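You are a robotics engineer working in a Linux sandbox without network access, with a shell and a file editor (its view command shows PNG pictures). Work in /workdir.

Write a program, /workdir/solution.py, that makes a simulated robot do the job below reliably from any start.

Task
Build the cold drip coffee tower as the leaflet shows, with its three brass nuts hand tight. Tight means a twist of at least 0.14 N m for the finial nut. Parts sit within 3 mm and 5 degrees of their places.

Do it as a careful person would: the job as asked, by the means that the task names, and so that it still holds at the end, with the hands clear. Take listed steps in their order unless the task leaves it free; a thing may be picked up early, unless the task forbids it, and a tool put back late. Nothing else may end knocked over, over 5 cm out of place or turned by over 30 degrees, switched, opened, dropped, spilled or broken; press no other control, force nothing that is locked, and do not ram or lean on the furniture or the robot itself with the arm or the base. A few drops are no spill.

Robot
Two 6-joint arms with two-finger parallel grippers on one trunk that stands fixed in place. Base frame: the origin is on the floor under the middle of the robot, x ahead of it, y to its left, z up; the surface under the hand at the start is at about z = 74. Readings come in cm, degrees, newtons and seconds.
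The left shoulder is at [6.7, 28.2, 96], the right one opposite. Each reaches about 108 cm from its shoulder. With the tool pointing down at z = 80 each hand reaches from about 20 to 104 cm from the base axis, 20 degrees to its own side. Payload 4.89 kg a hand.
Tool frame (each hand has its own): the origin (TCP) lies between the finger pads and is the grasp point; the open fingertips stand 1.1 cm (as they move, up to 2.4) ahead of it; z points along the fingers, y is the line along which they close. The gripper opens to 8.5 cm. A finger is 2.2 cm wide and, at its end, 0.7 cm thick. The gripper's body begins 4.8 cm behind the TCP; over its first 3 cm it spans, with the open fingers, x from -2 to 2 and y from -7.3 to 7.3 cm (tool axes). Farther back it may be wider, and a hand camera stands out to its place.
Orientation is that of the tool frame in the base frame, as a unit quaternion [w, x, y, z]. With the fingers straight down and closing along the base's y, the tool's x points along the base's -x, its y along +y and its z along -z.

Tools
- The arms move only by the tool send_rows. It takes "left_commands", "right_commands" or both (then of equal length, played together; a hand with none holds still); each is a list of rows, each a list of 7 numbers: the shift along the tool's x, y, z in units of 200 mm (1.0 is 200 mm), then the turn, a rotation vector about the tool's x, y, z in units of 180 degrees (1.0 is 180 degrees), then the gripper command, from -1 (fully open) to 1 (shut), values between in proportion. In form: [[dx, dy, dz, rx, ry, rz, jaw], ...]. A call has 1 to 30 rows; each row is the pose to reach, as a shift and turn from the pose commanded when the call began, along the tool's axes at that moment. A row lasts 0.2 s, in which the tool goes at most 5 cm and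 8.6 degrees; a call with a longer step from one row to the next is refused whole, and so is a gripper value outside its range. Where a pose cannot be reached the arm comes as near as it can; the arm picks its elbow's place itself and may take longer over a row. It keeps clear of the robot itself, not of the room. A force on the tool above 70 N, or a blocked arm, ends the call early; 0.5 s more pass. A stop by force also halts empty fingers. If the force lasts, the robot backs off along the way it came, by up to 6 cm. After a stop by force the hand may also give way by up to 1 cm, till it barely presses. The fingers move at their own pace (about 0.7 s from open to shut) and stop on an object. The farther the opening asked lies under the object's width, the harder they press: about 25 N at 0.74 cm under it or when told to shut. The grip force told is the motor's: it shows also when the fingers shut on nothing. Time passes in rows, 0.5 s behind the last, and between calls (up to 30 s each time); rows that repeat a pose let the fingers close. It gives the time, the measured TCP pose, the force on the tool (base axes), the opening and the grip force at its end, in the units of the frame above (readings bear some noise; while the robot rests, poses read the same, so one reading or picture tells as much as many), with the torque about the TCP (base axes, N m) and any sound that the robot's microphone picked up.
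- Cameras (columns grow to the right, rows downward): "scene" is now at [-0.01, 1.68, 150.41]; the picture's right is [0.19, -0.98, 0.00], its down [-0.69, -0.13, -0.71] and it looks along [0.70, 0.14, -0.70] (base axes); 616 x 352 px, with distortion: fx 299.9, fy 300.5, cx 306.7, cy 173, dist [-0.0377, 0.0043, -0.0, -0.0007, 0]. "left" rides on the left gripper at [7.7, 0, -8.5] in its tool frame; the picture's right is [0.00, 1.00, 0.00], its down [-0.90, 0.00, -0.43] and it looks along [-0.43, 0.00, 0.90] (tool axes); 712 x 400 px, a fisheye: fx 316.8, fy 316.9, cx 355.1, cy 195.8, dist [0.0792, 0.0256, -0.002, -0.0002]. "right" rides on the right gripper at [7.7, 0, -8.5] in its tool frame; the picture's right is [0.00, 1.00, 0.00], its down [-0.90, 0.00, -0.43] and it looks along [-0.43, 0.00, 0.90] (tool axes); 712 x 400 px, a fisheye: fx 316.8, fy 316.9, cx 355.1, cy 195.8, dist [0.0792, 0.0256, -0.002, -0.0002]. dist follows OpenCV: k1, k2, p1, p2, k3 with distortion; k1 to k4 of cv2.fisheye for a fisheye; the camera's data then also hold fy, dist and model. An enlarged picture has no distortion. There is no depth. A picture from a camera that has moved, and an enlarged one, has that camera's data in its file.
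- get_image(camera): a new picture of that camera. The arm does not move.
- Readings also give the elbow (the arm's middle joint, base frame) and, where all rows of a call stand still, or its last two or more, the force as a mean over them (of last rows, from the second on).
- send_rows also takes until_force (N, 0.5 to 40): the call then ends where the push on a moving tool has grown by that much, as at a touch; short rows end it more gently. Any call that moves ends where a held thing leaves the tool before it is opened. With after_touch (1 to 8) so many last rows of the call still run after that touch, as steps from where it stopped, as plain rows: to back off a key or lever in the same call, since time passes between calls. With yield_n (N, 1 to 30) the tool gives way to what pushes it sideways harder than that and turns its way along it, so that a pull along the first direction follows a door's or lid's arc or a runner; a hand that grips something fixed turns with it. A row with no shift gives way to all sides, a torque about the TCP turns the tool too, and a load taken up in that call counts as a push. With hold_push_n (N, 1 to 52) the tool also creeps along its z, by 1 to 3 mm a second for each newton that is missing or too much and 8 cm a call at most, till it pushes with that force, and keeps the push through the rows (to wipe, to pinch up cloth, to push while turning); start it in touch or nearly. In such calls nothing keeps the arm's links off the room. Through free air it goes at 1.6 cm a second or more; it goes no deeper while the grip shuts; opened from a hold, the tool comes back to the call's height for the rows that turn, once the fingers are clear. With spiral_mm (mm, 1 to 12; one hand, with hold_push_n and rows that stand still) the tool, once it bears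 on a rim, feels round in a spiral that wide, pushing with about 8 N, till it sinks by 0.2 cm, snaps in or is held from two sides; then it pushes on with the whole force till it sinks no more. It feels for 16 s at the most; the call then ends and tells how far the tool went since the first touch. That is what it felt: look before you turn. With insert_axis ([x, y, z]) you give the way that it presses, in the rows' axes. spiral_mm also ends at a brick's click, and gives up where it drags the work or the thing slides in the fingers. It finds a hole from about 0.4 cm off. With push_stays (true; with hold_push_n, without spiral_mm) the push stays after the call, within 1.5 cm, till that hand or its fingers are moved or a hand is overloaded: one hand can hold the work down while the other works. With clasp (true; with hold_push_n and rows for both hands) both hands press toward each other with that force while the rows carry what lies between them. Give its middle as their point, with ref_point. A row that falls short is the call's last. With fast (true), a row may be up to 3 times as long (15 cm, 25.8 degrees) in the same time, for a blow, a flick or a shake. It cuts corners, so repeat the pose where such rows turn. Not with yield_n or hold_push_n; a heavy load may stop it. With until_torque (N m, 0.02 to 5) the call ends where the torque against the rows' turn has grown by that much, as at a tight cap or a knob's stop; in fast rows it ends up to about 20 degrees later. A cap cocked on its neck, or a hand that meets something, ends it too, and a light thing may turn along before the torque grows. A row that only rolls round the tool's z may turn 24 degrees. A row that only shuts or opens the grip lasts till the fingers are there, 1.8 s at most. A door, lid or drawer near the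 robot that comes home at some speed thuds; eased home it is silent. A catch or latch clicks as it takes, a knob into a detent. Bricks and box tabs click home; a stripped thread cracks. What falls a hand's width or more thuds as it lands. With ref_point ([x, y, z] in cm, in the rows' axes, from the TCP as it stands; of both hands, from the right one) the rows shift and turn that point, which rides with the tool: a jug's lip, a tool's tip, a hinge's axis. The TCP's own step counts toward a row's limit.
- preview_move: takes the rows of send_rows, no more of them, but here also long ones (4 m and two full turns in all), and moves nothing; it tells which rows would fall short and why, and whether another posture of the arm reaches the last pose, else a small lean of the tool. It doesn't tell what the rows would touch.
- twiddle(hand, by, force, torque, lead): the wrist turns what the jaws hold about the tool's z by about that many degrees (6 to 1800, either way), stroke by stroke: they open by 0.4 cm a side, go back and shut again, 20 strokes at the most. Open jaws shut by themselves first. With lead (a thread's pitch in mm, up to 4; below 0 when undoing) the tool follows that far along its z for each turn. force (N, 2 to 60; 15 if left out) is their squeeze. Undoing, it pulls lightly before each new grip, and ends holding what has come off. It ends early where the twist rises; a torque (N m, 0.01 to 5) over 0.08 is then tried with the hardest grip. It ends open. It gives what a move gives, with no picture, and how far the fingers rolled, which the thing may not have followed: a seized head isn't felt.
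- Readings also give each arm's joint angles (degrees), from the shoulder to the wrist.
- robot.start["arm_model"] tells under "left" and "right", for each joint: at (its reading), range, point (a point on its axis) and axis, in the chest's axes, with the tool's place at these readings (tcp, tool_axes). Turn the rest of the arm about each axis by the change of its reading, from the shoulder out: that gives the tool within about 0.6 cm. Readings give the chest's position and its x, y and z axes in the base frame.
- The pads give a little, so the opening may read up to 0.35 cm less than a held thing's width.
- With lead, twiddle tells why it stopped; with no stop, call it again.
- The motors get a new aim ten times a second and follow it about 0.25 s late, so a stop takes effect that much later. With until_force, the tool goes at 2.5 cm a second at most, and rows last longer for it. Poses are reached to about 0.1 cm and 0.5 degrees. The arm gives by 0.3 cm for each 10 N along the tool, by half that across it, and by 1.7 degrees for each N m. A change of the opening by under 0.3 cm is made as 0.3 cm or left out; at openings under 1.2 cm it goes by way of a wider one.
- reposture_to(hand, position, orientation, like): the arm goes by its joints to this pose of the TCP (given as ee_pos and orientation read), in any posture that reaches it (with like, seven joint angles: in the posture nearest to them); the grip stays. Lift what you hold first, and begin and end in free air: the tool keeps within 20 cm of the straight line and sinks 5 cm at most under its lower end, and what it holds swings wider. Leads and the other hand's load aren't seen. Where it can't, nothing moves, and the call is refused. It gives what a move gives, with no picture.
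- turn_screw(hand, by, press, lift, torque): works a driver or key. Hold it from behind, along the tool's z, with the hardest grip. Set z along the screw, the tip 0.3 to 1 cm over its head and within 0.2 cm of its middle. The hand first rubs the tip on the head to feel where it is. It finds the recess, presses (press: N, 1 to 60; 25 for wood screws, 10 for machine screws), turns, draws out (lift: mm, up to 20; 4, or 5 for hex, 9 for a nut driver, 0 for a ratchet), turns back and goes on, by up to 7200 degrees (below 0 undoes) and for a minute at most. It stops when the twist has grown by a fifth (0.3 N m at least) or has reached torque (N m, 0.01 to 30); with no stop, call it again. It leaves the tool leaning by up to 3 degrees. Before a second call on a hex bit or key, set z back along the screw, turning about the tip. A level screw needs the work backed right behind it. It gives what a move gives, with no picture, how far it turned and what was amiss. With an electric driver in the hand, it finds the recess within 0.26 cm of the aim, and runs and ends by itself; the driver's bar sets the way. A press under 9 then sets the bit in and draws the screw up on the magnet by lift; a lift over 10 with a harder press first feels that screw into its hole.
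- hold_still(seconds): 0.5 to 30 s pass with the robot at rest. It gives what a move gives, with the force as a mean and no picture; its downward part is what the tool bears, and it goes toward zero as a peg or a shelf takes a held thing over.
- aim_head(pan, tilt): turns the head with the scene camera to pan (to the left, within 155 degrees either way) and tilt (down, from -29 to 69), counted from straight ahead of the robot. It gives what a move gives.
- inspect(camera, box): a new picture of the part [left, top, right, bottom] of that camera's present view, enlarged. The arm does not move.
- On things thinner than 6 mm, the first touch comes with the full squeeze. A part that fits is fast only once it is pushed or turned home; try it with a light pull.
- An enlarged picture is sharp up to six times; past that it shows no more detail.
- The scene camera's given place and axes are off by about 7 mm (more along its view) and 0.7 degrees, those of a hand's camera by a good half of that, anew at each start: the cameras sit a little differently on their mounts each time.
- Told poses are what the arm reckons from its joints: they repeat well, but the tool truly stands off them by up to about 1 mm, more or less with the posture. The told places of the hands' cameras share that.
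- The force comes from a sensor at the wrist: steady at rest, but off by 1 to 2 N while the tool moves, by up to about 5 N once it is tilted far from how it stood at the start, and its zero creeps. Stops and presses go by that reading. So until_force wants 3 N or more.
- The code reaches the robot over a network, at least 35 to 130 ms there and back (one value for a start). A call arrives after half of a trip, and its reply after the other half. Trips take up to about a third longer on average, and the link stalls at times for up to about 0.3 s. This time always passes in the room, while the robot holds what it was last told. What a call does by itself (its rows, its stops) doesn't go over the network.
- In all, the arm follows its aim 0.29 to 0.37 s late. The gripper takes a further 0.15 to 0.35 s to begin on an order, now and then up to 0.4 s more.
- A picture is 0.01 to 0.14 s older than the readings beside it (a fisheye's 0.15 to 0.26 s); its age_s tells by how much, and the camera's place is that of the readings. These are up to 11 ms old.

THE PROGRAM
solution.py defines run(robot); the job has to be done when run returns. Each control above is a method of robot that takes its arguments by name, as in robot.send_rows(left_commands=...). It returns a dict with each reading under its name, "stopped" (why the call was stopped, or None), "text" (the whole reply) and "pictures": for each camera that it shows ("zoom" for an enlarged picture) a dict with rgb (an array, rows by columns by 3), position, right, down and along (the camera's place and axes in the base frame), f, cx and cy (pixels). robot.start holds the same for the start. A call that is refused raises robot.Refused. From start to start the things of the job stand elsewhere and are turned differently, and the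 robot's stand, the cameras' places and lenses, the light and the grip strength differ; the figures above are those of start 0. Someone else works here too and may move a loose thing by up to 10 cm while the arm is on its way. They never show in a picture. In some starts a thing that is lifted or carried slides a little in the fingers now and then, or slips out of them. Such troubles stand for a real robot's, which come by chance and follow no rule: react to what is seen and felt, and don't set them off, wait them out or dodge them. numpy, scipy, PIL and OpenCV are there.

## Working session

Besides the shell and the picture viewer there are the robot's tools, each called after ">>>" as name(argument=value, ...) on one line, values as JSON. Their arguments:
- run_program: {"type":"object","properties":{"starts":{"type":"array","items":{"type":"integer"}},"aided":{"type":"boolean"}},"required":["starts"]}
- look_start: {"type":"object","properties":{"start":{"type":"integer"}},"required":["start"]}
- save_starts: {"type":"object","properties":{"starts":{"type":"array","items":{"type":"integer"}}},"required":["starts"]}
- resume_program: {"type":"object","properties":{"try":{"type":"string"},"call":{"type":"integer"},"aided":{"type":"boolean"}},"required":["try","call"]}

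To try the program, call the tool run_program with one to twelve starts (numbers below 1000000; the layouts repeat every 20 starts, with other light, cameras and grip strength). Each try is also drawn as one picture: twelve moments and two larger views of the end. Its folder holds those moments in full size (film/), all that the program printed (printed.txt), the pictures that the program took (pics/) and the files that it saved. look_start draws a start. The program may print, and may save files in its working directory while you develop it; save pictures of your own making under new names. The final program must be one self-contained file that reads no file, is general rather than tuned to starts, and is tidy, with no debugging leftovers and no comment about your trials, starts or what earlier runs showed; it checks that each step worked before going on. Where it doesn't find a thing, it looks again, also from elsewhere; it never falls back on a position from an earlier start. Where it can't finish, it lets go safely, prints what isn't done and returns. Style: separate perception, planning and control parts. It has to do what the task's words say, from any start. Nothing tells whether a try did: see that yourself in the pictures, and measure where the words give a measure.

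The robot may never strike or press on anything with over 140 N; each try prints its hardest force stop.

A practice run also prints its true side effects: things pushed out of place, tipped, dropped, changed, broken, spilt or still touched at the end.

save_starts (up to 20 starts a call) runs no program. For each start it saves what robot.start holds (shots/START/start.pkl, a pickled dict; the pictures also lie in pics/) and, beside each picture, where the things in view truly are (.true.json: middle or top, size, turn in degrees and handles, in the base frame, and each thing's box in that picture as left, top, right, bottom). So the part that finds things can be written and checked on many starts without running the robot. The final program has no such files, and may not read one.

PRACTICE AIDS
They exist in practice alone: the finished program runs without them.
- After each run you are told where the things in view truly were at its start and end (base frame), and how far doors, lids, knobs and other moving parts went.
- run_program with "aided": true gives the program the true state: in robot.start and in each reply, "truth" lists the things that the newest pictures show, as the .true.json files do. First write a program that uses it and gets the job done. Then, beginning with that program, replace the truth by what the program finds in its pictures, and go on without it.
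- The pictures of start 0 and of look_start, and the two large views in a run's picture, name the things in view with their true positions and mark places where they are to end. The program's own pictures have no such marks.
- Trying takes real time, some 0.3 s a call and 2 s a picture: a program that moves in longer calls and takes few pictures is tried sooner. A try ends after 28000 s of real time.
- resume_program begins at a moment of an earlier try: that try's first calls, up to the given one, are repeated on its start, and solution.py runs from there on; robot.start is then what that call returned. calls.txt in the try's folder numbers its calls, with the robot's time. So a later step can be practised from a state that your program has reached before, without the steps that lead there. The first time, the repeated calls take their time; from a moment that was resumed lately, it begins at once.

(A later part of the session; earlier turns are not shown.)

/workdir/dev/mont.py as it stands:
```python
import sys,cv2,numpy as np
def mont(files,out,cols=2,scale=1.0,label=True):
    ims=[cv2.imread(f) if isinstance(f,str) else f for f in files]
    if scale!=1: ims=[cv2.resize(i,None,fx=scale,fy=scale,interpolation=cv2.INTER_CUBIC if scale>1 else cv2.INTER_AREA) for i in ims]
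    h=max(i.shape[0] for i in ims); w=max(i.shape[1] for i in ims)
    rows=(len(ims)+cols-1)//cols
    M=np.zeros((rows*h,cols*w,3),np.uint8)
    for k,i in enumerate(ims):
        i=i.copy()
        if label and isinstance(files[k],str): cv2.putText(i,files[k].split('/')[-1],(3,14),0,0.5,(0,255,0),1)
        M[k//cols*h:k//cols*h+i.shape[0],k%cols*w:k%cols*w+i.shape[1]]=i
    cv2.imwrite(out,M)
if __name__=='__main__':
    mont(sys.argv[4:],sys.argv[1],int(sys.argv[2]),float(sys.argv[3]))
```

```bash
cd /workdir; cat dev/src/65_scout.py dev/src/68_handle.py dev/src/70_job.py
```

```text
# Each station is a hand, the y of its camera and its yaw.
SURVEYS = (
    (("left", 58, -90), ("left", 42, 90), ("left", 22, 90),
     ("right", 0, -90), ("right", -20, -90), ("right", -38, 90)),
    (("right", -46, -90), ("right", -28, 90), ("right", -8, 90),
     ("left", 12, -90), ("left", 32, -90), ("left", 52, 90)),
)
SEEN, LOOSE_NUT_SEEN, CLEARLY_SEEN = 0.22, 0.5, 0.8


class Scout:
    """Takes the hands' cameras round, and keeps the model of the room true to what they show."""

    def __init__(self, hands, room):
        self.hands, self.room = hands, room

    def post(self, name, tool):
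        """Brings a hand to a pose, with its fingers out of the picture."""
        hand = self.hands.reach(name, tool)
        hand.grip(WIDE_OPEN)
        return hand

    def survey(self, stations):
        """Pictures of the whole table, each with the hand that took it."""
        pictures = []
        for name, y, yaw in stations:
            tool = shift(83, y, 116) @ pointing_down(yaw, -12) @ shift(*-CAMERA_PLACE)
            if not self.room.things or self.room.is_free(name, tool):
                hand = self.post(name, tool)
                pictures.append((hand, hand.zoom([155, 0, 555, 240])))
        return pictures

    def calibrate(self, foot):
        """Finds how each camera sits on its mount, from views of the foot; tells whether that worked."""
        for name in HANDS[::-1]:
            near, far = (self.room.outlooks(name, carry(foot.pose, 2 * UP[None]), distance) for distance in (28, 42))
            tools = diverse(near, 3) + diverse(far[::-1], 2)
            views = [self.hands.reach(name, tool).look(foot.outline()) for tool in tools]
            mount, seen = camera_mount(views, foot, (1.5, 1.0, 0.6, 0.4, 0.25, 0.15, 0.1, 0.07))
            if seen.score < 0.45:
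                return False
            self.hands.named[name].mount, foot.pose = mount, seen.pose
        return True

    def take_stock(self):
        """Finds every part, looking again from elsewhere while one is missing."""
        pictures, calibrated, missing = [], False, ["foot"]
        for stations in SURVEYS * 2:
            pictures = (pictures if calibrated else []) + self.survey(stations)
            views = [view for _, view in pictures]
            if not calibrated:
                large = large_things(views, slack=0.9)
                self.room.furnish(large, TableMap(views, large))
                calibrated = any(self.calibrate(foot) for foot in self.room.of_kind("foot"))
            if calibrated:
                for hand, view in pictures:
                    view.remount(hand.mount)
                things = large_things(views)
                things += small_things(views, things)
                self.room.furnish(things, TableMap(views, things))
                missing = Counter(LARGE_STOCK + SMALL_STOCK) - Counter(thing.kind for thing in things)
                if not missing:
                    return
        raise Mishap("can't find the " + " and the ".join(missing))

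    def screens_round(self, thing):
        return screens_of(other for other in self.room.things
                          if other is not thing and apart(other.pose, thing.pose) < 14)

    def confirm(self, view, thing, within):
        """Whether a picture shows a thing near its pose; if so, notes where exactly it stands."""
        screens, loose_nut = self.screens_round(thing), thing.kind == "nut" and not thing.built_in
        seen = standing(view, thing, within, screens)
        if loose_nut and seen.score < CLEARLY_SEEN:
            other = tumbled(view, thing, screens)
            seen = other if other.score > seen.score + 0.05 else seen
        found = seen.score > (LOOSE_NUT_SEEN if loose_nut else SEEN)
        if found:
            thing.pose = seen.pose
        return found

    def views_round(self, name, points, distance, count, screens=NO_SCREENS):
        """Pictures of some points by one hand, from one side after another."""
        for tool in diverse(self.room.outlooks(name, points, distance, screens), count):
            yield self.post(name, tool).look(points)

    def nearer_first(self, pose):
        return sorted(HANDS, key=lambda name: apart(self.room.arms[name].base, pose))

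    def close_ups(self, thing, count):
        """Pictures of a thing from near by, or from farther off where the hands have no room."""
        screens, rounds = self.screens_round(thing), itertools.product((24, 36), self.nearer_first(thing.pose))
        views = (view for distance, name in rounds
                 for view in self.views_round(name, thing.outline(), distance, 2, screens))
        return itertools.islice(views, count)

    def confirm_from_elsewhere(self, thing, within, count=4):
        return any(self.confirm(view, thing, within) for view in self.close_ups(thing, count))

    def searches(self, last):
        """Rounds of pictures, each with its area: round a last known pose, round the foot, and the whole table."""
        for middle in [last] + [thing.pose for thing in self.room.things if thing.kind == "foot"]:
            place, views = middle[:2, 3], []
            for name in self.nearer_first(middle):
                views += self.views_round(name, np.r_[place, TABLE_Z] + ring(20, 0), 40, 3)
                yield views, (place - 22, place + 22)
        for stations in SURVEYS:
            yield [view for _, view in self.survey(stations)], WORK_AREA

    def find_again(self, thing):
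        """Looks for a thing that was moved or has fallen, and checks each likely place from near by."""
        others = [other for other in self.room.things if other is not thing]
        self.room.things, checked = others, []
        for views, area in self.searches(thing.pose):
            for guess in strayed(views, thing.kind, others, area)[:3]:
                if not any(alike(guess.pose, pose) for pose in checked):
                    checked.append(guess.pose)
                    thing.pose, self.room.things = guess.pose, others + [thing]
                    if self.confirm_from_elsewhere(thing, 1.0, 2):
                        return
                    self.room.things = others
        raise Mishap(f"the {thing.kind} can't be found")


PECKS = np.r_[ring(0.11, 0, 6), ring(0.21, 0, 10)]
NUT_PRESS, NUT_SEATED, NUT_TORQUE = 10.0, 0.1, 0.2
HALF_STROKE, LEAST_RUN, LAST_TURN, MOST_RUN = 125, 1300, 1650, 3600


class Fitter:
    """Carries out moves, and checks each by touch and by sight."""

    def __init__(self, hands, scout, room):
        self.hands, self.scout, self.room, self.runs = hands, scout, room, Counter()

    def expect(self, view, thing, *withins):
        if not any(self.scout.confirm(view, thing, within) for within in withins):
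            raise Setback(f"the {thing.kind} isn't where it should be", thing)

    def take(self, move):
        """Closes the fingers on a thing."""
        hand, thing, grasp, planned = self.hands.turn_to(move.hand), move.thing, move.grasp, move.taking
        hand.opening = min(grasp.width + SPARE_OPENING, WIDE_OPEN)
        self.room.failures.append(planned)
        self.hands.travel(hand, planned @ shift(z=-grasp.back_off))
        self.expect(hand.look(thing.outline()), thing, 1.0)
        if angle_between(planned, move.taking) > 10:
            raise Setback(f"the {thing.kind} lies otherwise than it seemed")
        hand.glide(move.taking @ shift(z=-grasp.back_off))
        hand.feel(move.taking, 0.4)
        there = np.linalg.norm(place_of(move.taking - hand.tool)) < 0.4
        if there:
            hand.grip(grasp.squeeze)
        if not there or not grasp.holds(hand.width):
            self.withdraw(hand, grasp)
            raise Setback(f"the fingers didn't get hold of the {thing.kind}", thing)
        self.room.failures.pop()
        return hand

    def withdraw(self, hand, grasp):
        hand.grip(grasp.width + SPARE_OPENING)
        hand.glide(hand.tool @ shift(z=-grasp.back_off))

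    def lift(self, move):
        hand, thing = self.take(move), move.thing
        if thing.kind == "shelf" and thing.pose[2, 3] > TABLE_Z + 0.4:
            self.room.table.add_clutter(thing)
        hand.move, hand.hold, move.spin = move, inverse(move.grasp.tool), np.eye(4)
        lifted = shift(z=first_lift(thing.kind)) @ hand.tool
        hand.glide(lifted, way_out(move, lifted), stride=0.8)
        return hand

    def check_grip(self, hand, view):
        """Notes how the held thing really sits in the fingers."""
        seen = in_the_fingers(view, hand.move.thing.kind, inverse(hand.move.grasp.tool))
        if seen.score > SEEN:
            hand.hold = inverse(view.tool) @ seen.pose

    def touch_down(self, hand, seat):
        """Lowers the held thing till it bears; returns how high over its seat that was."""
        hand.feel(shift(z=-2) @ seat @ inverse(hand.hold), 0.15)
        return (hand.move.thing.pose - seat)[2, 3]

    def lower(self, hand, seat, depth):
        """Brings the held thing just over the rim of its seat, and from there to a touch."""
        goal = seat @ inverse(hand.hold)
        hand.glide(shift(z=depth + 2.0) @ goal)
        if hand.feel(shift(z=depth + 0.6) @ goal, 0.3):
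            return (hand.move.thing.pose - seat)[2, 3]
        hand.glide(shift(z=depth + 0.45) @ goal)
        return self.touch_down(hand, seat)

    def peck(self, hand, seat, proud):
        """Lifts a thing that bears on a rim, and lowers it anew toward a seat."""
        hand.glide(shift(z=0.5) @ hand.tool, shift(z=proud + 0.5) @ seat @ inverse(hand.hold), stride=0.5)
        return self.touch_down(hand, seat)

    def let_go(self, hand, grasp, hover):
        hand.move = None
        hand.grip(grasp.width + RELEASE_OPENING)
        hand.glide(shift(z=hover) @ hand.tool, stride=1.0)

    def set_down(self, hand, move):
        """Stands the held thing on the table."""
        thing, hover = move.thing, hover_height(move.thing.kind)
        self.hands.travel(hand, move.over_seat(hover))
        self.check_grip(hand, hand.look(thing.outline()))
        if self.lower(hand, move.seat, 0) > 1.0:
            self.room.table.add_clutter(Thing(thing.kind, move.seat))
            hand.glide(move.over_seat(hover))
            raise Setback(f"something lies where the {thing.kind} was to stand")
        thing.pose = move.seat
        self.let_go(hand, move.grasp, hover)
        self.expect(hand.look(thing.outline()), thing, 1.0)

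    def park(self, move):
        self.set_down(self.lift(move), move)

    def draw(self, move, leg):
        """Draws the foot along by a peg, and sees how far it came."""
        hand, foot = self.take(move), move.thing
        hand.send([pose @ move.spin @ move.grasp.tool for pose in leg])
        foot.pose = leg[-1]
        self.withdraw(hand, move.grasp)
        view = hand.look(foot.outline())
        foot.pose = best_first(standing(view, Thing("foot", pose), 1.2, NO_SCREENS) for pose in leg[::-3])[0].pose
        self.expect(view, foot, 0.3)

    def insert(self, hand, move, stage, spin):
        """Brings the held part onto its seat, looking anew before each try; returns the seat."""
        thing, base, home = move.thing, base_of(self.room, stage), min(0.45, 0.55 * stage.depth)
        for yaw, pecks in ((0, 6), (0.5, 16), (-0.5, 16)):
            self.hands.travel(hand, move.over_seat(stage.hover))
            view = hand.look(thing.outline() if thing.kind == "shelf" else np.r_[thing.outline(), base.outline()])
            self.check_grip(hand, view)
            if thing.kind != "shelf":
                self.expect(view, base, 0.3, 1.2)
            seat = seat_of(self.room, stage) @ spin
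            proud = self.lower(hand, seat @ turn(z=yaw), stage.depth)
            for offset in PECKS[:pecks]:
                if home < proud < stage.depth + 0.5:
                    proud = self.peck(hand, shift(*offset) @ seat @ turn(z=yaw), proud)
            if proud <= home:
                return seat
            hand.glide(shift(z=stage.hover - proud) @ hand.tool, stride=0.5)
        self.room.failures.append(move.over_seat(0))
        raise Setback(f"the {thing.kind} doesn't go home")

    def check_seated(self, hand, thing):
        """Makes sure by sight that a part has stayed where it was let go."""
        seat, thing.built_in = thing.pose, thing.kind != "shelf"
        for view in itertools.chain([hand.look(thing.outline())], self.scout.close_ups(thing, 3)):
            thing.pose = seat
            if self.scout.confirm(view, thing, 0.3) and is_seated(thing, seat):
                thing.pose, thing.built_in = shift(z=(seat - thing.pose)[2, 3]) @ level(thing.pose), True
                return
        thing.built_in = False
        raise Setback(f"the {thing.kind} isn't on its seat", thing if thing.pose is seat else None)

    def fit(self, move, stage):
        """Builds a part into the tower."""
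        thing, base, spin = move.thing, base_of(self.room, stage), inverse(seat_of(self.room, stage)) @ move.seat
        if thing.kind == "shelf" and apart(thing.pose, base.pose) > 5:
            # A held shelf hides what it is set on, so that is measured first.
            view = self.hands.reach(move.hand, move.over_seat(stage.hover)).look(base.outline())
            self.expect(view, base, 0.3, 1.2)
        hand = self.lift(move)
        thing.pose = self.insert(hand, move, stage, spin)
        self.let_go(hand, move.grasp, stage.hover)
        self.check_seated(hand, thing)

    def wound_back(self, hand, nut, height):
        """The tool's pose so high over a hold on a nut, with a whole stroke of the wrist ahead of it."""
        tool = shift(z=height) @ nut.pose @ NUT_GRASP.tool
        return tool @ turn(z=self.room.arms[hand.name].angles(tool)[5] - HALF_STROKE)

    def regrip(self, hand, nut, height):
        """Lets go of a nut on its stud, winds the wrist back, and grips anew."""
        hand.grip(NUT_GRASP.width + RELEASE_OPENING)
        hand.roll(np.linspace(0, self.room.arms[hand.name].angles(hand.tool)[5] - HALF_STROKE, 15))
        hand.feel(self.wound_back(hand, nut, height), 0.4)
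        hand.grip(NUT_GRASP.squeeze)
        if not NUT_GRASP.holds(hand.width):
            self.withdraw(hand, NUT_GRASP)
            nut.built_in, self.runs[nut] = False, 0
            raise Setback("the nut has come off its stud", nut)

    def stroke(self, hand, nut):
        """Turns a nut on, with a press that keeps its column from turning along; tells whether it seated."""
        arm, pace = self.room.arms[hand.name], 10 if self.runs[nut] < LAST_TURN else 6
        first = arm.angles(hand.tool)[5]
        # Unpressed, the column follows the nut back to the end of its play, and from there to square.
        hand.roll([-8, -16, -16, -16, -10])
        angles = np.arange(ROWS_A_CALL - 3) * pace
        stop = hand.roll([0, 0, 0, *angles], hold_push_n=NUT_PRESS, until_torque=NUT_SEATED)
        self.runs[nut] += max(first - arm.angles(hand.tool)[5], 60)
        return bool(stop)

    def tighten(self, nut):
        """Screws down a nut that sits on its stud; it has to come tight after its full run of thread."""
        hand = self.hands.turn_to(tightening_hand(self.room, nut))
        hand.opening = NUT_GRASP.width + SPARE_OPENING
        self.hands.travel(hand, self.wound_back(hand, nut, 4))
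        self.scout.confirm(hand.look(nut.outline()), nut, 0.3)
        hand.glide(self.wound_back(hand, nut, 3))
        resists = False
        while not resists and self.runs[nut] < MOST_RUN:
            self.regrip(hand, nut, 0.05)
            if self.stroke(hand, nut):
                self.regrip(hand, nut, 0.15 - THREAD_RUN)
                resists = hand.twist(NUT_TORQUE)
        self.let_go(hand, NUT_GRASP, 5)
        if not resists or self.runs[nut] < LEAST_RUN:
            raise Mishap("a nut doesn't run down its thread")
        nut.pose, nut.tight = shift(z=-THREAD_RUN) @ nut.pose, True


# ======================================================================================
# The job
# ======================================================================================

MOST_SETBACKS = 30


class Job:
    """Works through the leaflet, and plans anew after each setback."""

    def __init__(self, robot):
        self.room = Room({name: Arm(robot.start, name) for name in HANDS})
        self.hands = Hands(robot, self.room)
        self.scout = Scout(self.hands, self.room)
        self.fitter = Fitter(self.hands, self.scout, self.room)
        self.stage_of, self.lost = {}, []

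    @property
    def stages(self):
        """The stages that are left."""
        done = [stage for thing, stage in self.stage_of.items()
                if thing.built_in and (thing.tight or thing.kind != "nut")]
        return [stage for stage in LEAFLET if stage not in done]

    def shed(self):
        """Stands whatever is held on the table."""
        for hand in self.hands:
            if hand.move:
                self.fitter.set_down(hand, shedding_move(self.room, hand.move))

    def seek(self, thing):
        if thing.kind == "foot" and self.stages == LEAFLET:
            thing.built_in = False
        if not thing.built_in:
            self.scout.find_again(thing)
        elif not self.scout.confirm_from_elsewhere(thing, 2.0):
            raise Mishap(f"the tower's {thing.kind} can't be found")

    def site_foot(self, foot):
        """One step toward having the foot where the arms reach the tower's top."""
        tow = plan_tow(self.room, foot)
        if tow is None:
            foot.built_in = True
        elif not tow.in_the_way:
            self.fitter.draw(*tow_move(self.room, foot, tow))
        else:
            moves = (freeing_move(self.room, part, keep_off=tow.path) for part in tow.in_the_way)
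            move = next(filter(None, moves), None)
            if move is None:
                raise Mishap("the foot's way can't be cleared")
            self.fitter.park(move)

    def advance(self):
        self.shed()
        slack = [nut for nut in self.room.of_kind("nut", built_in=True) if not nut.tight]
        if self.lost:
            self.seek(self.lost[0])
            del self.lost[0]
        elif self.room.of_kind("foot"):
            self.site_foot(*self.room.of_kind("foot"))
        elif slack:
            self.fitter.tighten(slack[0])
        else:
            move, stage = next_move(self.room, self.stages)
            if stage:
                self.stage_of[move.thing] = stage
                self.fitter.fit(move, stage)
            else:
                self.fitter.park(move)

    def build(self):
        self.scout.take_stock()
        setbacks = 0
        while self.stages:
            try:
                self.advance()
            except Setback as setback:
                print("Setback:", setback)
                setbacks += 1
                if setbacks > MOST_SETBACKS:
                    raise Mishap("there were too many setbacks") from setback
                if setback.thing and setback.thing not in self.lost:
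                    self.lost.append(setback.thing)

    def leave(self):
        """Lets go of everything and takes the hands clear."""
        self.shed()
        for hand in self.hands:
            self.hands.send_home(hand)


def run(robot):
    job = Job(robot)
    for part in (job.build, job.leave):
        try:
            part()
        except (Mishap, Setback, robot.Refused) as trouble:
            print("Stopped:", trouble)
    if job.stages:
        print("Not done:", ", ".join(stage.kind for stage in job.stages))
    else:
        print("The tower stands, with its three nuts tight.")
```

View /workdir/runs/024_start27/film.png

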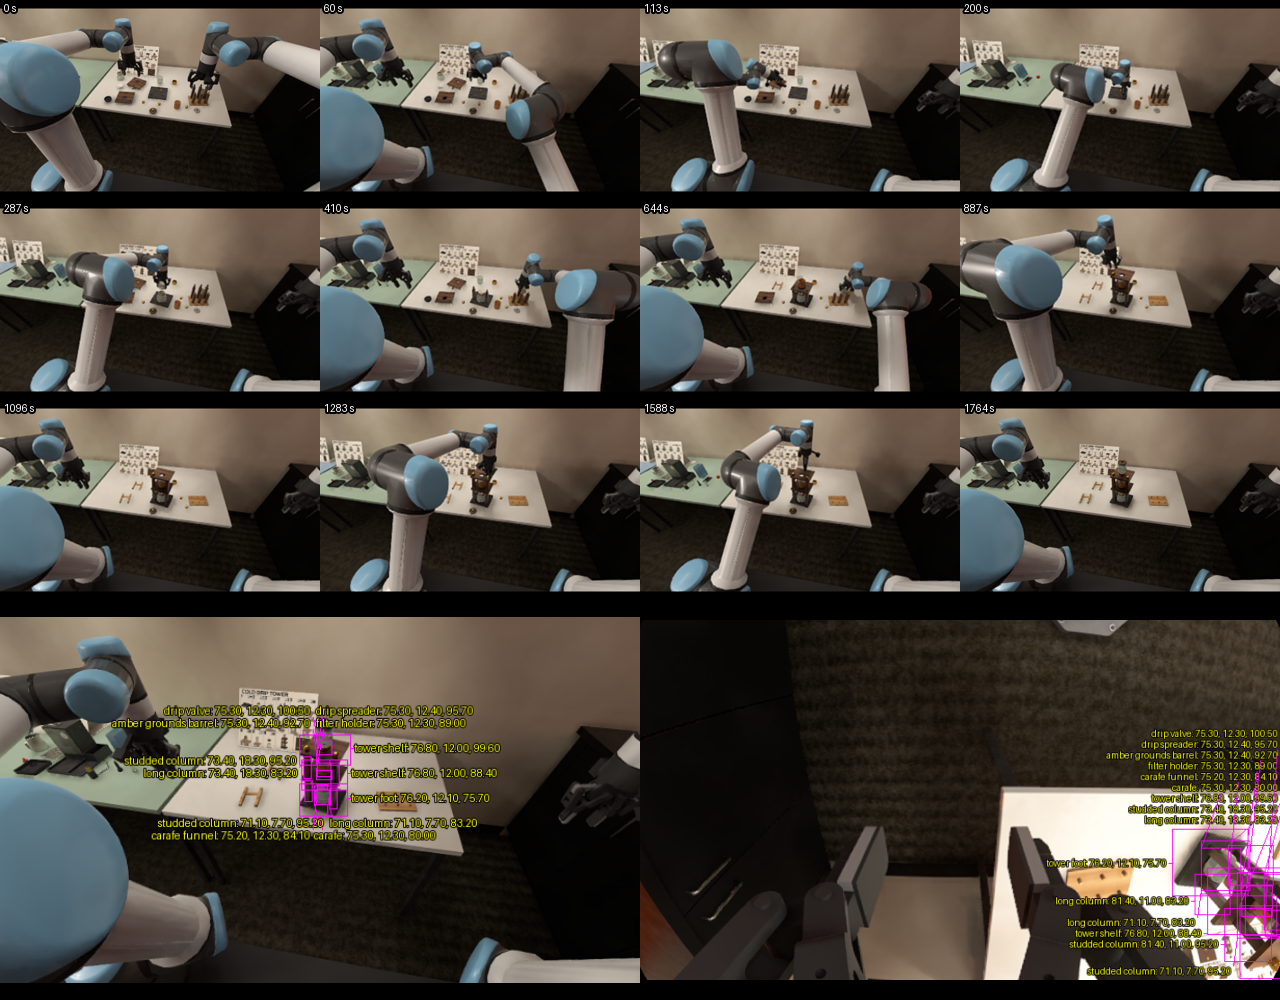

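```bash
cd /workdir; ls runs/024_start27 runs/024_start27/film; cat dev/debug.py; cat dev/summ.py; cat runs/024_start27/printed.txt
```

```text
runs/024_start27:
calls.txt
debug.txt
film
film.png
log.pkl
pics
printed.txt
solution.py

runs/024_start27/film:
00_0s.png
01_60s.png
02_113s.png
03_200s.png
04_287s.png
05_410s.png
06_644s.png
07_887s.png
08_1096s.png
09_1283s.png
10_1588s.png
11_1764s.png


# ---- development hooks
import pickle as _pk, time as _time, traceback as _tb, base64 as _b64, zlib as _zl
np.set_printoptions(suppress=True, precision=2, linewidth=200)
_LOG = []
_state = {"n": 0, "t": 0, "t0": _time.process_time()}
_print = print
_sv = step_values
_RESUME = None


def _p(*a):
    with open("debug.txt", "a") as f: _print(*a, file=f)


def print(*a):
    _p("!!", *a)
    _print(_state["n"], *[str(x)[:110] for x in a], flush=True)


def _wrap(owner, name, after=None, before=None):
    inner = getattr(owner, name) if not isinstance(owner, dict) else owner[name]

    def outer(*a, **k):
        if before: before(*a, **k)
        r = inner(*a, **k)
        if after: after(r, *a, **k)
        return r
    if isinstance(owner, dict): owner[name] = outer
    else: setattr(owner, name, outer)


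class _Spy:
    def __init__(s, robot):
        s.r, s.start, s.Refused = robot, robot.start, robot.Refused

    def __getattr__(s, name):
        def call(**k):
            r = getattr(s.r, name)(**k)
            _state["n"] += 1
            if r.get("truth"): _state["truth"] = r["truth"]
            _state["t"] = r.get("time_s", _state.get("t"))
            if r.get("stopped") and "as was asked" not in r["stopped"]: _p("   STOP", _state["n"], name, r["stopped"])
            extra = [l for l in r["text"].split("\n") if not l.startswith(("left_", "right_", "time_s", "chest", "head pan", "stopped", "truth", "left joints", "right joints"))]
            if extra and name != "inspect": _p("   TEXT", _state["n"], " | ".join(extra)[:330])
            return r
        return call


def _zoomed(view, hand, box):
    view.n = _state["n"]
    _LOG.append(dict(what="view", n=view.n, hand=hand.name, tool=view.tool, width=hand.width, mount=hand.mount,
                     told=view.told, truth=_state.pop("truth", None)))


def _things(me=None):
    return [(t.kind, t.pose, t.built_in, t is me) for t in _state["b"].room.things]


def _stood(r, view, thing, within, screens=()):
    if _state.get("tumbling"): return
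    d = _sv(r.pose @ inverse(thing.pose))
    _LOG.append(dict(what="standing", n=view.n, kind=thing.kind, prior=thing.pose, pose=r.pose, score=r.score, within=within,
                     built=thing.built_in, things=_things(thing)))
    _p(f"   see#{view.n} {thing.kind}{'*' * thing.built_in} at {place_of(r.pose)} moved {place_of(r.pose - thing.pose)} rot {d[3:]} score {r.score:.2f}")


def _tumbled(r, view, thing, screens):
    _state["tumbling"] = False
    _LOG.append(dict(what="tumbled", n=view.n, kind=thing.kind, prior=thing.pose, pose=r.pose, score=r.score, things=_things(thing)))
    _p(f"   tumbled#{view.n} at {r.middle} tilt {tilt_of(r.pose):.0f} score {r.score:.2f}")


def _held(r, view, kind, grip):
    d = _sv(inverse(view.tool) @ r.pose @ inverse(grip))
    _LOG.append(dict(what="held", n=view.n, kind=kind, prior=view.tool @ grip, pose=r.pose, score=r.score))
    _p(f"   held#{view.n} {kind} slip {d} score {r.score:.2f}")


def _mounted(r, views, foot, *a):
    _LOG.append(dict(what="mount", ns=[v.n for v in views], prior=foot.pose, mount=r[0], pose=r[1].pose))
    _p(f"   mount {[v.n for v in views]} {_sv(shift(*-CAMERA_PLACE) @ r[0] @ shift(*CAMERA_PLACE))} foot {place_of(r[1].pose)} {yaw_of(r[1].pose):.2f} score {r[1].score:.2f}")


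def _strayed(r, views, kind, known, area):
    _LOG.append(dict(what="strayed", ns=[v.n for v in views], kind=kind, area=area, things=_things(), poses=[t.pose for t in r]))
    _p(f"   strayed {kind} {[v.n for v in views]}", [f"at {t.middle} tilt {tilt_of(t.pose):.0f} score {t.score:.2f}" for t in r[:3]])


def _felt(r, hand, goal, stride):
    _p(f"   feel#{_state['n']} {'touch' if r else 'free'} off {place_of(hand.tool - goal)} F {hand.reading('contact_force')} T {hand.reading('ft_torque')}")


def _gripped(r, hand, opening):
    if hand.reading('grasp_force') > 3 or opening < hand.width - 0.2: _p(f"   grip {opening:.2f} -> {hand.width:.2f} {hand.reading('grasp_force'):.0f}N F {hand.reading('contact_force')}")


def _moving(b, move, stage=None):
    _p(f"[{_state['n']} t={_state['t']:.0f} cpu={_time.process_time() - _state['t0']:.0f}] {'FIT' if stage else 'PARK'} {move.thing.kind} {move.hand} pitch {move.grasp.pitch} from {place_of(move.thing.pose)} to {place_of(move.seat)}")


def _followed(r, hand, legs, stride=4.0):
    d = _sv(inverse(legs[-1][-1]) @ hand.tool)
    if hand.move and stride > 3: _p(f"   carry#{_state['n']} t={_state['t']}", " ".join(str(place_of(leg[-1]).round()) for leg in legs))
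    if np.abs(d[:3]).max() > 0.4 or np.abs(d[3:]).max() > 1.0: _p(f"   follow#{_state['n']} miss {d}")


def _save(job):
    if any(h.move for h in job.hands): return
    th = job.room.things
    table = {k: v for k, v in vars(job.room.table).items() if k in ("top", "clutter")}
    _LOG.append(dict(what="state", n=_state["n"], blob=_zl.compress(_pk.dumps(dict(
        things=[(t.kind, t.pose, t.score, t.built_in, t.tight) for t in th], back=job.room.back, table=table,
        stage_of={th.index(t): LEAFLET.index(s) for t, s in job.stage_of.items()}, lost=[th.index(t) for t in job.lost],
        hands={h.name: (None, h.opening, h.mount, h.camera, {k: (v if k != "rgb" else v.shape) for k, v in h.lens.items()}) for h in job.hands},
        bases={k: a.base for k, a in job.room.arms.items()})))))


def _restore(job, blob):
    s = _pk.loads(_zl.decompress(blob))
    th = job.room.things = [Thing(*t, *([t[3]] if len(t) == 4 else [])) for t in s["things"]]
    job.room.back = s["back"]
    tm = job.room.table = TableMap.__new__(TableMap)
    vars(tm).update(s["table"])
    tm.points = place_of(pose_grid(*(np.arange(a, b, tm.CELL) for a, b in zip(*WORK_AREA)), TABLE_Z))
    tm.inside, tm.from_clutter = tm.distances(tm.top == 0), tm.distances(tm.clutter)
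    job.stage_of = {th[i]: LEAFLET[k] for i, k in s["stage_of"].items()}
    job.lost = [th[i] for i in s["lost"]]
    for h in job.hands:
        _, h.opening, h.mount, h.camera, h.lens = s["hands"][h.name]
        h.lens["rgb"] = np.zeros(h.lens["rgb"], np.uint8)
        job.room.arms[h.name].base = s["bases"][h.name]


_G = globals()
_wrap(Hand, "zoom", _zoomed)
_wrap(Hand, "feel", _felt)
_wrap(Hand, "grip", _gripped)
_wrap(Hand, "follow", _followed)
_wrap(Hand, "twist", lambda r, h, *a: _p(f"   twist#{_state['n']} {r} at {place_of(h.tool)} tilt {180 - tilt_of(h.tool):.1f} w {h.width}"))
_wrap(Fitter, "stroke", lambda r, f, h, nut: _p(f"   stroke#{_state['n']} {f.runs[nut]:.0f} {r} at {place_of(h.tool)} F {h.reading('contact_force')} T {h.reading('ft_torque')}"))
_wrap(Fitter, "peck", lambda r, f, h, seat, *a: _p(f"   peck {r:.2f} at {place_of(h.move.thing.pose)}"))
_wrap(_G, "tumbled", _tumbled, before=lambda *a: _state.update(tumbling=True))
_wrap(Fitter, "lower", lambda r, f, h, seat, *a: _p(f"   proud {r:.2f} side {(h.move.thing.pose - seat)[:2, 3]}"))
_wrap(Fitter, "tighten", before=lambda f, nut: _p(f"[{_state['n']} t={_state['t']:.0f}] TIGHTEN {place_of(nut.pose)}"))
_wrap(Scout, "find_again", before=lambda b, t: _p(f"   search {t.kind} from {place_of(t.pose)}"))
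_wrap(_G, "standing", _stood)
_wrap(_G, "strayed", _strayed)
_wrap(_G, "in_the_fingers", _held)
_wrap(_G, "camera_mount", _mounted)
_wrap(Fitter, "fit", before=_moving)
_wrap(Fitter, "park", before=_moving)
_wrap(Fitter, "draw", before=lambda b, move, leg: _p(f"[{_state['n']}] TOW from {place_of(leg[0])} to {place_of(leg[-1])}"))
_wrap(Job, "__init__", lambda r, b, robot: _state.update(b=b))
_wrap(Job, "advance", before=_save)
_wrap(Scout, "take_stock", lambda r, b: _p("stock", " ".join(f"{t.kind[:6]}{place_of(t.pose)[:2].round()}{t.score:.2f}" for t in b.room.things if "column" not in t.kind)))
_run = run


def run(robot):
    if _RESUME:
        n, start, blob = _pk.loads(_b64.b64decode(_RESUME))
        _state["n"] = n
        for k, v in start.items(): robot.start.setdefault(k, v)
        for h in HANDS: robot.start.setdefault("pictures", {}).setdefault(h, start["pictures"][h])
        Scout.take_stock = lambda s: _restore(_state["b"], blob)
    try:
        _run(_Spy(robot))
    except Exception:
        _tb.print_exc()
    finally:
        _pk.dump(_LOG, open("log.pkl", "wb"))
"""summ.py RUNDIR...: one compact line per start"""
import sys,re
for d in sys.argv[1:]:
    out=[]; last=None
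    for l in open(d+'/debug.txt'):
        if m:=re.search(r'\] (FIT|PARK) ([a-z ]+) (left|right) pitch (-?\d+)',l): out.append(f"\n  " [:0]+f"| {'' if m[1]=='FIT' else 'P:'}{m[2].split()[-1][:4] if 'column' not in m[2] else m[2][:4]} {m[3][0]}{m[4] if m[4]!='0' else ''}"); last='pick'
        elif 'TOW' in l: out.append('| tow'); last='pick'
        elif 'TIGHTEN' in l: out.append('| T'); last='pick'
        elif m:=re.search(r'proud (\S+)',l): out.append(f'p{float(m[1]):.1f}' if abs(float(m[1]))>0.22 else ''); last='placed'
        elif m:=re.search(r'peck (\S+)',l): out.append('.')
        elif m:=re.search(r'held#(\d+).*slip \[(.*)\] score (\S+)',l):
            v=list(map(float,m[2].split()))
            if float(m[3])<0.4 or max(map(abs,v[:3]))>0.3: out.append(f'h#{m[1]}({v[0]:.1f},{v[1]:.1f},{v[2]:.1f};{m[3]})')
        elif m:=re.search(r'see#(\d+) (\D+) at .* moved \[(.*)\] rot \[(.*)\] score (\S+)',l):
            v=list(map(float,m[3].split())); dist=(v[0]**2+v[1]**2)**.5
            if float(m[5])<0.4 or (dist>0.25 if '*' in m[2] else dist>0.6): out.append(f's#{m[1]}{m[2][:3]}{"*"*("*" in m[2])}({dist:.2f};{m[5]})')
        elif m:=re.search(r'stroke#\d+ (\d+) True',l): out.append(m[1])
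        elif m:=re.search(r'fingers rolled: (\S+)',l): out.append('+'+m[1])
        elif l.startswith('!!'): out.append('!!'+l[3:].strip().replace('Setback: ','')[:40]+'!!')
        elif 'thud' in l or 'crack' in l: out.append('THUD' if 'thud' in l else 'CRACK')
        elif 'STOP' in l and 'left the tool' not in l and 'torque' not in l and 'push' not in l and 'force grew' not in l: out.append(l.strip()[:90])
        elif l.startswith('stock'): out.append('stock min '+str(min(map(float,re.findall(r'\](\d\.\d\d)',l)))))
    print(d.split('/')[-1],' '.join(x for x in out if x).replace('. .','..').replace('. .','..'),'\n')
639 The tower stands, with its three nuts tight.
```

```bash
cd /workdir; grep -n -A60 "FIT nut" runs/024_start27/debug.txt | cut -c1-220 | grep -v "grip \|feel#" | head -130
```

```text
189:[312 t=851 cpu=59] FIT nut left pitch 15 from [70.18 26.68 74.  ] to [ 73.39  18.13 100.77]
190-   see#314 nut at [70.17 26.73 74.  ] moved [-0.01  0.05  0.  ] rot [-0. -0. -0.] score 0.98
193-   carry#319 t=874.2 [ 69.  27. 108.] [ 73.  18. 108.]
194-   held#320 nut slip [ 0.04 -0.02  0.03 -0.01 -0.23  0.01] score 0.61
195-   see#320 shelf* at [75.25 12.17 99.  ] moved [-0.02 -0.    0.  ] rot [ 0.    0.   -0.01] score 0.92
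198-   proud 0.07 side [-0.08  0.02]
199-   see#327 nut* at [ 73.4   18.1  100.77] moved [ 0.03 -0.03  0.  ] rot [-0. -0. -0.] score 0.95
200-[327 t=887] TIGHTEN [ 73.4   18.1  100.77]
201-   see#329 nut* at [ 73.38  18.06 100.77] moved [-0.02 -0.04  0.  ] rot [0. 0. 0.] score 0.97
204-   stroke#336 250 False at [ 73.3   18.09 103.31] F [0.1 1.4 9.7] T [-0.02  0.07  0.02]
207-   stroke#342 499 False at [ 73.41  18.16 103.26] F [-0.6  0.8  8.5] T [-0.04  0.08  0.01]
210-   stroke#348 749 False at [ 73.39  18.16 103.27] F [-0.6  1.   9.9] T [-0.03  0.11  0.01]
213-   stroke#354 999 False at [ 73.4   18.16 103.25] F [-0.5  1.1  9.9] T [0.08 0.1  0.02]
216-   stroke#360 1249 False at [ 73.46  18.14 103.32] F [-0.8  1.   9.9] T [-0.07  0.02  0.02]
219-   stroke#366 1499 False at [ 73.43  18.12 103.25] F [-1.   1.8  9.9] T [-0.02  0.04  0.02]
222-   stroke#372 1749 False at [ 73.33  18.09 103.29] F [ 0.3  0.4 10.3] T [0.09 0.06 0.02]
225-   stroke#378 1894 False at [ 73.38  18.15 103.38] F [-1.3  1.3 10.5] T [-0.07  0.08  0.01]
228-   stroke#384 2040 False at [ 73.33  18.09 103.31] F [-0.6  1.5 10.1] T [ 0.   -0.03  0.01]
231-   STOP 390 send_rows stopped in row 28 (left hand): the torque grew by the amount asked; the commanded pose is now the measured one
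232-   stroke#390 2166 True at [ 73.39  18.21 103.36] F [-0.9  1.   0.7] T [-0.13  0.   -0.08]
235-   STOP 395 twiddle the twist at the wrist rose to the torque asked for
236-   TEXT 395 fingers rolled: 13.0 | strokes: 2
237-   twist#395 True at [ 73.45  18.05 102.91] tilt 0.3 w 3.28
238:[397 t=1089 cpu=61] FIT nut right pitch 15 from [70.76 -9.04 74.  ] to [ 71.03   7.57 100.77]
239-   see#400 nut at [70.66 -9.05 74.  ] moved [-0.1  -0.01 -0.  ] rot [ 0. -0.  0.] score 0.95
242-   carry#405 t=1119.3 [73. -2. 80.] [ 73.  -2. 108.] [ 71.   7. 108.]
243-   held#406 nut slip [-0.09 -0.03  0.11 -0.   -0.16  0.  ] score 0.80
244-   see#406 shelf* at [75.33 12.34 99.  ] moved [ 0.08  0.17 -0.  ] rot [ 0.   -0.    0.32] score 0.82
247-   proud -0.13 side [0.01 0.01]
248-   see#413 nut* at [ 71.13   7.69 100.77] moved [-0.01 -0.02  0.  ] rot [ 0. -0.  0.] score 1.00
249-[413 t=1133] TIGHTEN [ 71.13   7.69 100.77]
250-   see#416 nut* at [ 71.09   7.59 100.77] moved [-0.04 -0.1   0.  ] rot [ 0.  0. -0.] score 0.95
253-   stroke#423 250 False at [ 71.16   7.58 103.28] F [-1.   1.3  9.8] T [0.03 0.07 0.02]
256-   stroke#429 500 False at [ 71.1    7.64 103.25] F [-0.9  1.  10.2] T [0.03 0.08 0.01]
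259-   stroke#435 749 False at [ 71.11   7.6  103.29] F [-0.1  1.3 10.1] T [0.06 0.02 0.02]
262-   stroke#441 999 False at [ 71.06   7.64 103.28] F [0.4 1.2 9.7] T [-0.01  0.08  0.01]
265-   stroke#447 1249 False at [ 71.09   7.6  103.29] F [-0.4  1.5  9.5] T [0.05 0.   0.02]
268-   stroke#453 1499 False at [ 71.12   7.64 103.27] F [-0.1  1.9  9.8] T [0.09 0.07 0.01]
271-   stroke#459 1749 False at [ 71.1    7.68 103.24] F [0.3 1.9 9.9] T [-0.02  0.06  0.01]
274-   stroke#465 1895 False at [ 71.05   7.69 103.25] F [-1.2  0.8  9.6] T [ 0.02 -0.02  0.02]
277-   stroke#471 2041 False at [ 71.11   7.6  103.28] F [0.2 1.4 8.8] T [ 0.03 -0.04  0.  ]
280-   STOP 477 send_rows stopped in row 28 (left hand): the torque grew by the amount asked; the commanded pose is now the measured one
281-   stroke#477 2165 True at [ 71.07   7.61 103.35] F [-0.2  0.7  1.1] T [-0.09 -0.09 -0.12]
284-   STOP 482 twiddle the twist at the wrist rose to the torque asked for
285-   TEXT 482 fingers rolled: 8.0 | strokes: 2
286-   twist#482 True at [ 71.11   7.66 102.91] tilt 0.1 w 3.36
287:[484 t=1341 cpu=63] FIT nut right pitch 30 from [80.7  -4.37 74.  ] to [ 81.44  11.02 100.77]
288-   see#488 nut at [80.64 -4.31 74.  ] moved [-0.06  0.06 -0.  ] rot [-0. -0.  0.] score 0.94
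291-   carry#493 t=1372.2 [80. -3. 81.] [ 80.  -3. 107.] [ 81.  11. 107.] [ 81.  11. 108.]
292-   held#494 nut slip [ 0.02 -0.07  0.01  0.   -0.08 -0.01] score 0.43
293-   see#494 shelf* at [75.27 12.21 99.  ] moved [-0.06 -0.13 -0.  ] rot [-0.    0.    0.21] score 0.66
296-   proud 0.00 side [ 0.02 -0.01]
297-   see#501 nut* at [ 81.37  10.92 100.77] moved [-0.01  0.   -0.  ] rot [ 0. -0.  0.] score 0.90
298-[501 t=1385] TIGHTEN [ 81.37  10.92 100.77]
299-   see#504 nut* at [ 81.43  10.91 100.77] moved [ 0.06 -0.01  0.  ] rot [0. 0. 0.] score 0.97
302-   stroke#511 250 False at [ 81.44  10.94 103.22] F [-0.5  1.3  9.7] T [0.05 0.07 0.03]
305-   stroke#517 500 False at [ 81.48  10.98 103.27] F [-0.7  0.8 10.6] T [-0.01  0.1   0.02]
308-   stroke#523 749 False at [ 81.4   10.98 103.34] F [-0.1  0.7  9.3] T [-0.05 -0.06  0.02]
311-   stroke#529 999 False at [ 81.43  10.99 103.21] F [0.  0.5 9.5] T [-0.01 -0.13  0.02]
314-   stroke#535 1249 False at [ 81.46  11.01 103.32] F [-0.3  1.   8.7] T [-0.05  0.05  0.02]
317-   stroke#541 1499 False at [ 81.46  10.91 103.31] F [-0.5  1.   9.9] T [0.05 0.02 0.02]
320-   stroke#547 1749 False at [ 81.38  10.96 103.27] F [-0.1  0.3 10. ] T [0.02 0.   0.01]
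323-   stroke#553 1895 False at [ 81.43  10.98 103.28] F [-0.6  0.5  9.5] T [-0.05  0.06  0.02]
326-   stroke#559 2041 False at [ 81.39  10.96 103.3 ] F [-0.8  1.   9.1] T [-0.03  0.05  0.02]
329-   STOP 565 send_rows stopped in row 28 (left hand): the torque grew by the amount asked; the commanded pose is now the measured one
330-   stroke#565 2166 True at [ 81.41  10.97 103.31] F [-0.5  1.   1.1] T [-0.02 -0.12 -0.12]
333-   STOP 570 twiddle the twist at the wrist rose to the torque asked for
334-   TEXT 570 fingers rolled: 1.0 | strokes: 2
335-   twist#570 True at [ 81.45  10.82 102.93] tilt 0.2 w 3.36
336-[572 t=1592 cpu=65] PARK valve right pitch -38 from [100.6    3.24  74.  ] to [68.8 -6.8 74. ]
337-   see#576 valve at [100.58   3.32  74.  ] moved [-0.02  0.08 -0.  ] rot [-0.  0. -0.] score 0.72
340-   carry#582 t=1626.3 [100.   3.  82.] [69. -7. 82.]
341-   held#583 valve slip [ 0.02 -0.01  0.01 -0.    0.07 -0.  ] score 0.71
344-   proud 0.00 side [-0.01 -0.02]
345-   see#590 valve at [68.8  -6.85 74.  ] moved [-0.   -0.05 -0.  ] rot [-0.  0.  0.] score 0.76
346-[590 t=1639 cpu=65] FIT valve left pitch 15 from [68.8  -6.85 74.  ] to [75.27 12.21 98.8 ]
347-   see#594 valve at [68.69 -6.91 74.  ] moved [-0.11 -0.06  0.  ] rot [0. 0. 0.] score 0.81
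```

```bash
cd /workdir; cat dev/mkresume.py; cat dev/lib.py; cat dev/build.sh; ls dev
```

```text
"""usage: mkresume.py RUN START N [extra.py]: builds solution.py that resumes from the saved state at call N"""
import sys,pickle,base64,subprocess
run,start,n=map(int,sys.argv[1:4])
log=pickle.load(open(f'/workdir/runs/{run:03d}_start{start}/log.pkl','rb'))
e=[e for e in log if e['what']=='state' and e['n']==n]
if not e: print([e['n'] for e in log if e['what']=='state']); sys.exit()
st=pickle.load(open('/workdir/shots/0/start.pkl','rb'))
keep={k:st[k] for k in ('arm_model','chest axes','chest position')}
keep['pictures']={h:{k:v for k,v in st['pictures'][h].items() if k!='rgb'} for h in ('left','right')}
subprocess.run(['bash','/workdir/dev/build.sh'])
with open('/workdir/solution.py','a') as f:
    f.write('\n_RESUME = %r\n'%base64.b64encode(pickle.dumps((n,keep,e[0]['blob']))))
    for x in sys.argv[4:]: f.write(open(x).read())
import glob,pickle,sys,time,json
sys.path.insert(0,'/workdir/dev')
from mont import mont
for f in sorted(glob.glob('/workdir/dev/src/*.py')): exec(compile(open(f).read(),f,'exec'))
np.set_printoptions(suppress=True,precision=3,linewidth=200)
def load(run): return pickle.load(open(glob.glob(f'/workdir/runs/{run}*/log.pkl')[0],'rb'))
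def tool_of(r,h):
    w,x,y,z=r[h+'_orientation']; T=shift(*r[h+'_ee_pos']); T[:3,:3]=Rotation.from_quat([x,y,z,w]).as_matrix(); return T
def view_of(p,mount=np.eye(4)):
    v=View(p,tool_of(p['pose'],p['hand']),p['pose'][p['hand']+'_width'],mount); v.hand=p['hand']; v.raw=p; v.rgb=p['rgb']; return v
def overlay(v,shape,pose,screens=NO_SCREENS,im=None,col=(0,255,0),gain=True,r=3):
    if im is None:
        im=v.rgb[:,:,::-1].copy()
        if gain: im=(255*(im/np.percentile(im,99)).clip(0,1)**0.7).astype(np.uint8)
    e=seen_edges(shape.at(pose),v.eye,screens)
    for a,b in v.pixels(e[:,:3]):
        if abs(a)<5000 and abs(b)<5000: cv2.circle(im,(int(round(a*4)),int(round(b*4))),r,col,-1,cv2.LINE_AA,2)
    return im
def survey_log(s): return pickle.load(open(glob.glob(f'/workdir/runs/01[23]_start{s}/log.pkl')[0],'rb'))
def start_of(s): return pickle.load(open(f'/workdir/shots/{s}/start.pkl','rb'))
NAMES={'tower foot':'foot','tower shelf':'shelf','carafe funnel':'funnel','amber grounds barrel':'barrel','drip spreader':'spreader','drip valve':'valve'}
def truth_of(s):
    return [dict(t,name=NAMES.get(t['name'],t['name'])) for t in json.load(open(f'/workdir/shots/{s}/pics/000_scene.true.json'))['things']]
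def plan_view(views,k=5,z=74.5):
    X,Y=np.meshgrid(np.arange(120,52,-1/k),np.arange(84,-62,-1/k),indexing='ij')
    P=np.stack([X,Y,np.full_like(X,z)],-1); out=np.zeros(X.shape+(3,),np.uint8); best=np.full(X.shape,1e9)
    for v in views:
        px=v.pixels(P); d=np.abs(Y-v.eye[1]); d[sample(v.clear,px)<0.5]=1e9
        im=(255*(v.rgb/np.percentile(v.rgb.reshape(-1,3),75,axis=0)*0.7).clip(0,1)).astype(np.uint8)
        w=cv2.remap(im,px.astype(np.float32),None,cv2.INTER_AREA); m=d<best; out[m]=w[m]; best[m]=d[m]
    return out[:,:,::-1].copy()
def true_pose(t):
    c=t['centre']; P=shift(c[0],c[1],t['foot_top_z'][0])@turn(z=t['yaw'])
    if t['name']=='foot': P=P@inverse(FOOT_MIDDLE)
    if t['name']=='shelf': P=shift(c[0],c[1],c[2]-0.6)@turn(z=t['yaw'])@inverse(SHELF_MIDDLE)
    return P
class Run:
    def __init__(s,run,start):
        s.dir=f'/workdir/runs/{run:03d}_start{start}'; s.log=pickle.load(open(s.dir+'/log.pkl','rb'))
        s.meta={e['n']:e for e in s.log if e['what']=='view'}
        s.files=dict(zip(s.meta,sorted((f[:-4] for f in glob.glob(s.dir+'/pics/*_zoom.png')),key=lambda f:int(f.split('/')[-1].split('_')[0]))))
    def view(s,n):
        e=s.meta[n]; f=s.files[n]; p=json.load(open(f+'.json')); p['rgb']=cv2.imread(f+'.png')[:,:,::-1].copy()
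        assert np.allclose(p['position'],e['told'][:3,3],atol=0.02)
        v=View(p,e['tool'],e['width'],e['mount']); v.rgb=p['rgb']; v.hand=e['hand']; v.n=n; v.truth=e.get('truth'); return v
    def fits(s,what,kind=None): return [e for e in s.log if e['what']==what and kind in (None,e.get('kind'))]
def crop(im,v,pts,size=400,pad=1.25):
    p=v.pixels(pts); c=(p.min(0)+p.max(0))/2; h=(p.max(0)-p.min(0)).max()/2*pad; k=size/(2*h)
    return cv2.warpAffine(im,np.array([[k,0,size/2-k*c[0]],[0,k,size/2-k*c[1]]]),(size,size),flags=cv2.INTER_CUBIC)
def plain(v): return overlay(v,Shape(),np.eye(4)) if False else (255*(v.rgb[:,:,::-1]/np.percentile(v.rgb,99)).clip(0,1)**0.7).astype(np.uint8)
cd /workdir; if [ "$1" = final ]; then cat dev/src/*.py > solution.py; else cat dev/src/*.py dev/debug.py > solution.py; fi; python -c "exec(open('solution.py').read())" && wc -l solution.py
base.py
brief.sh
build.sh
cal1.npy
debug.py
dimfit.py
e1.py
ed.py
evcal.py
evheld.py
fitround.py
lib.py
maps.pkl
meas.py
mkresume.py
mont.py
show.py
simall.sh
simplan.py
src
src_v1
src_v2
src_v3
stock.pkl
summ.py
survey_mounts.pkl
```

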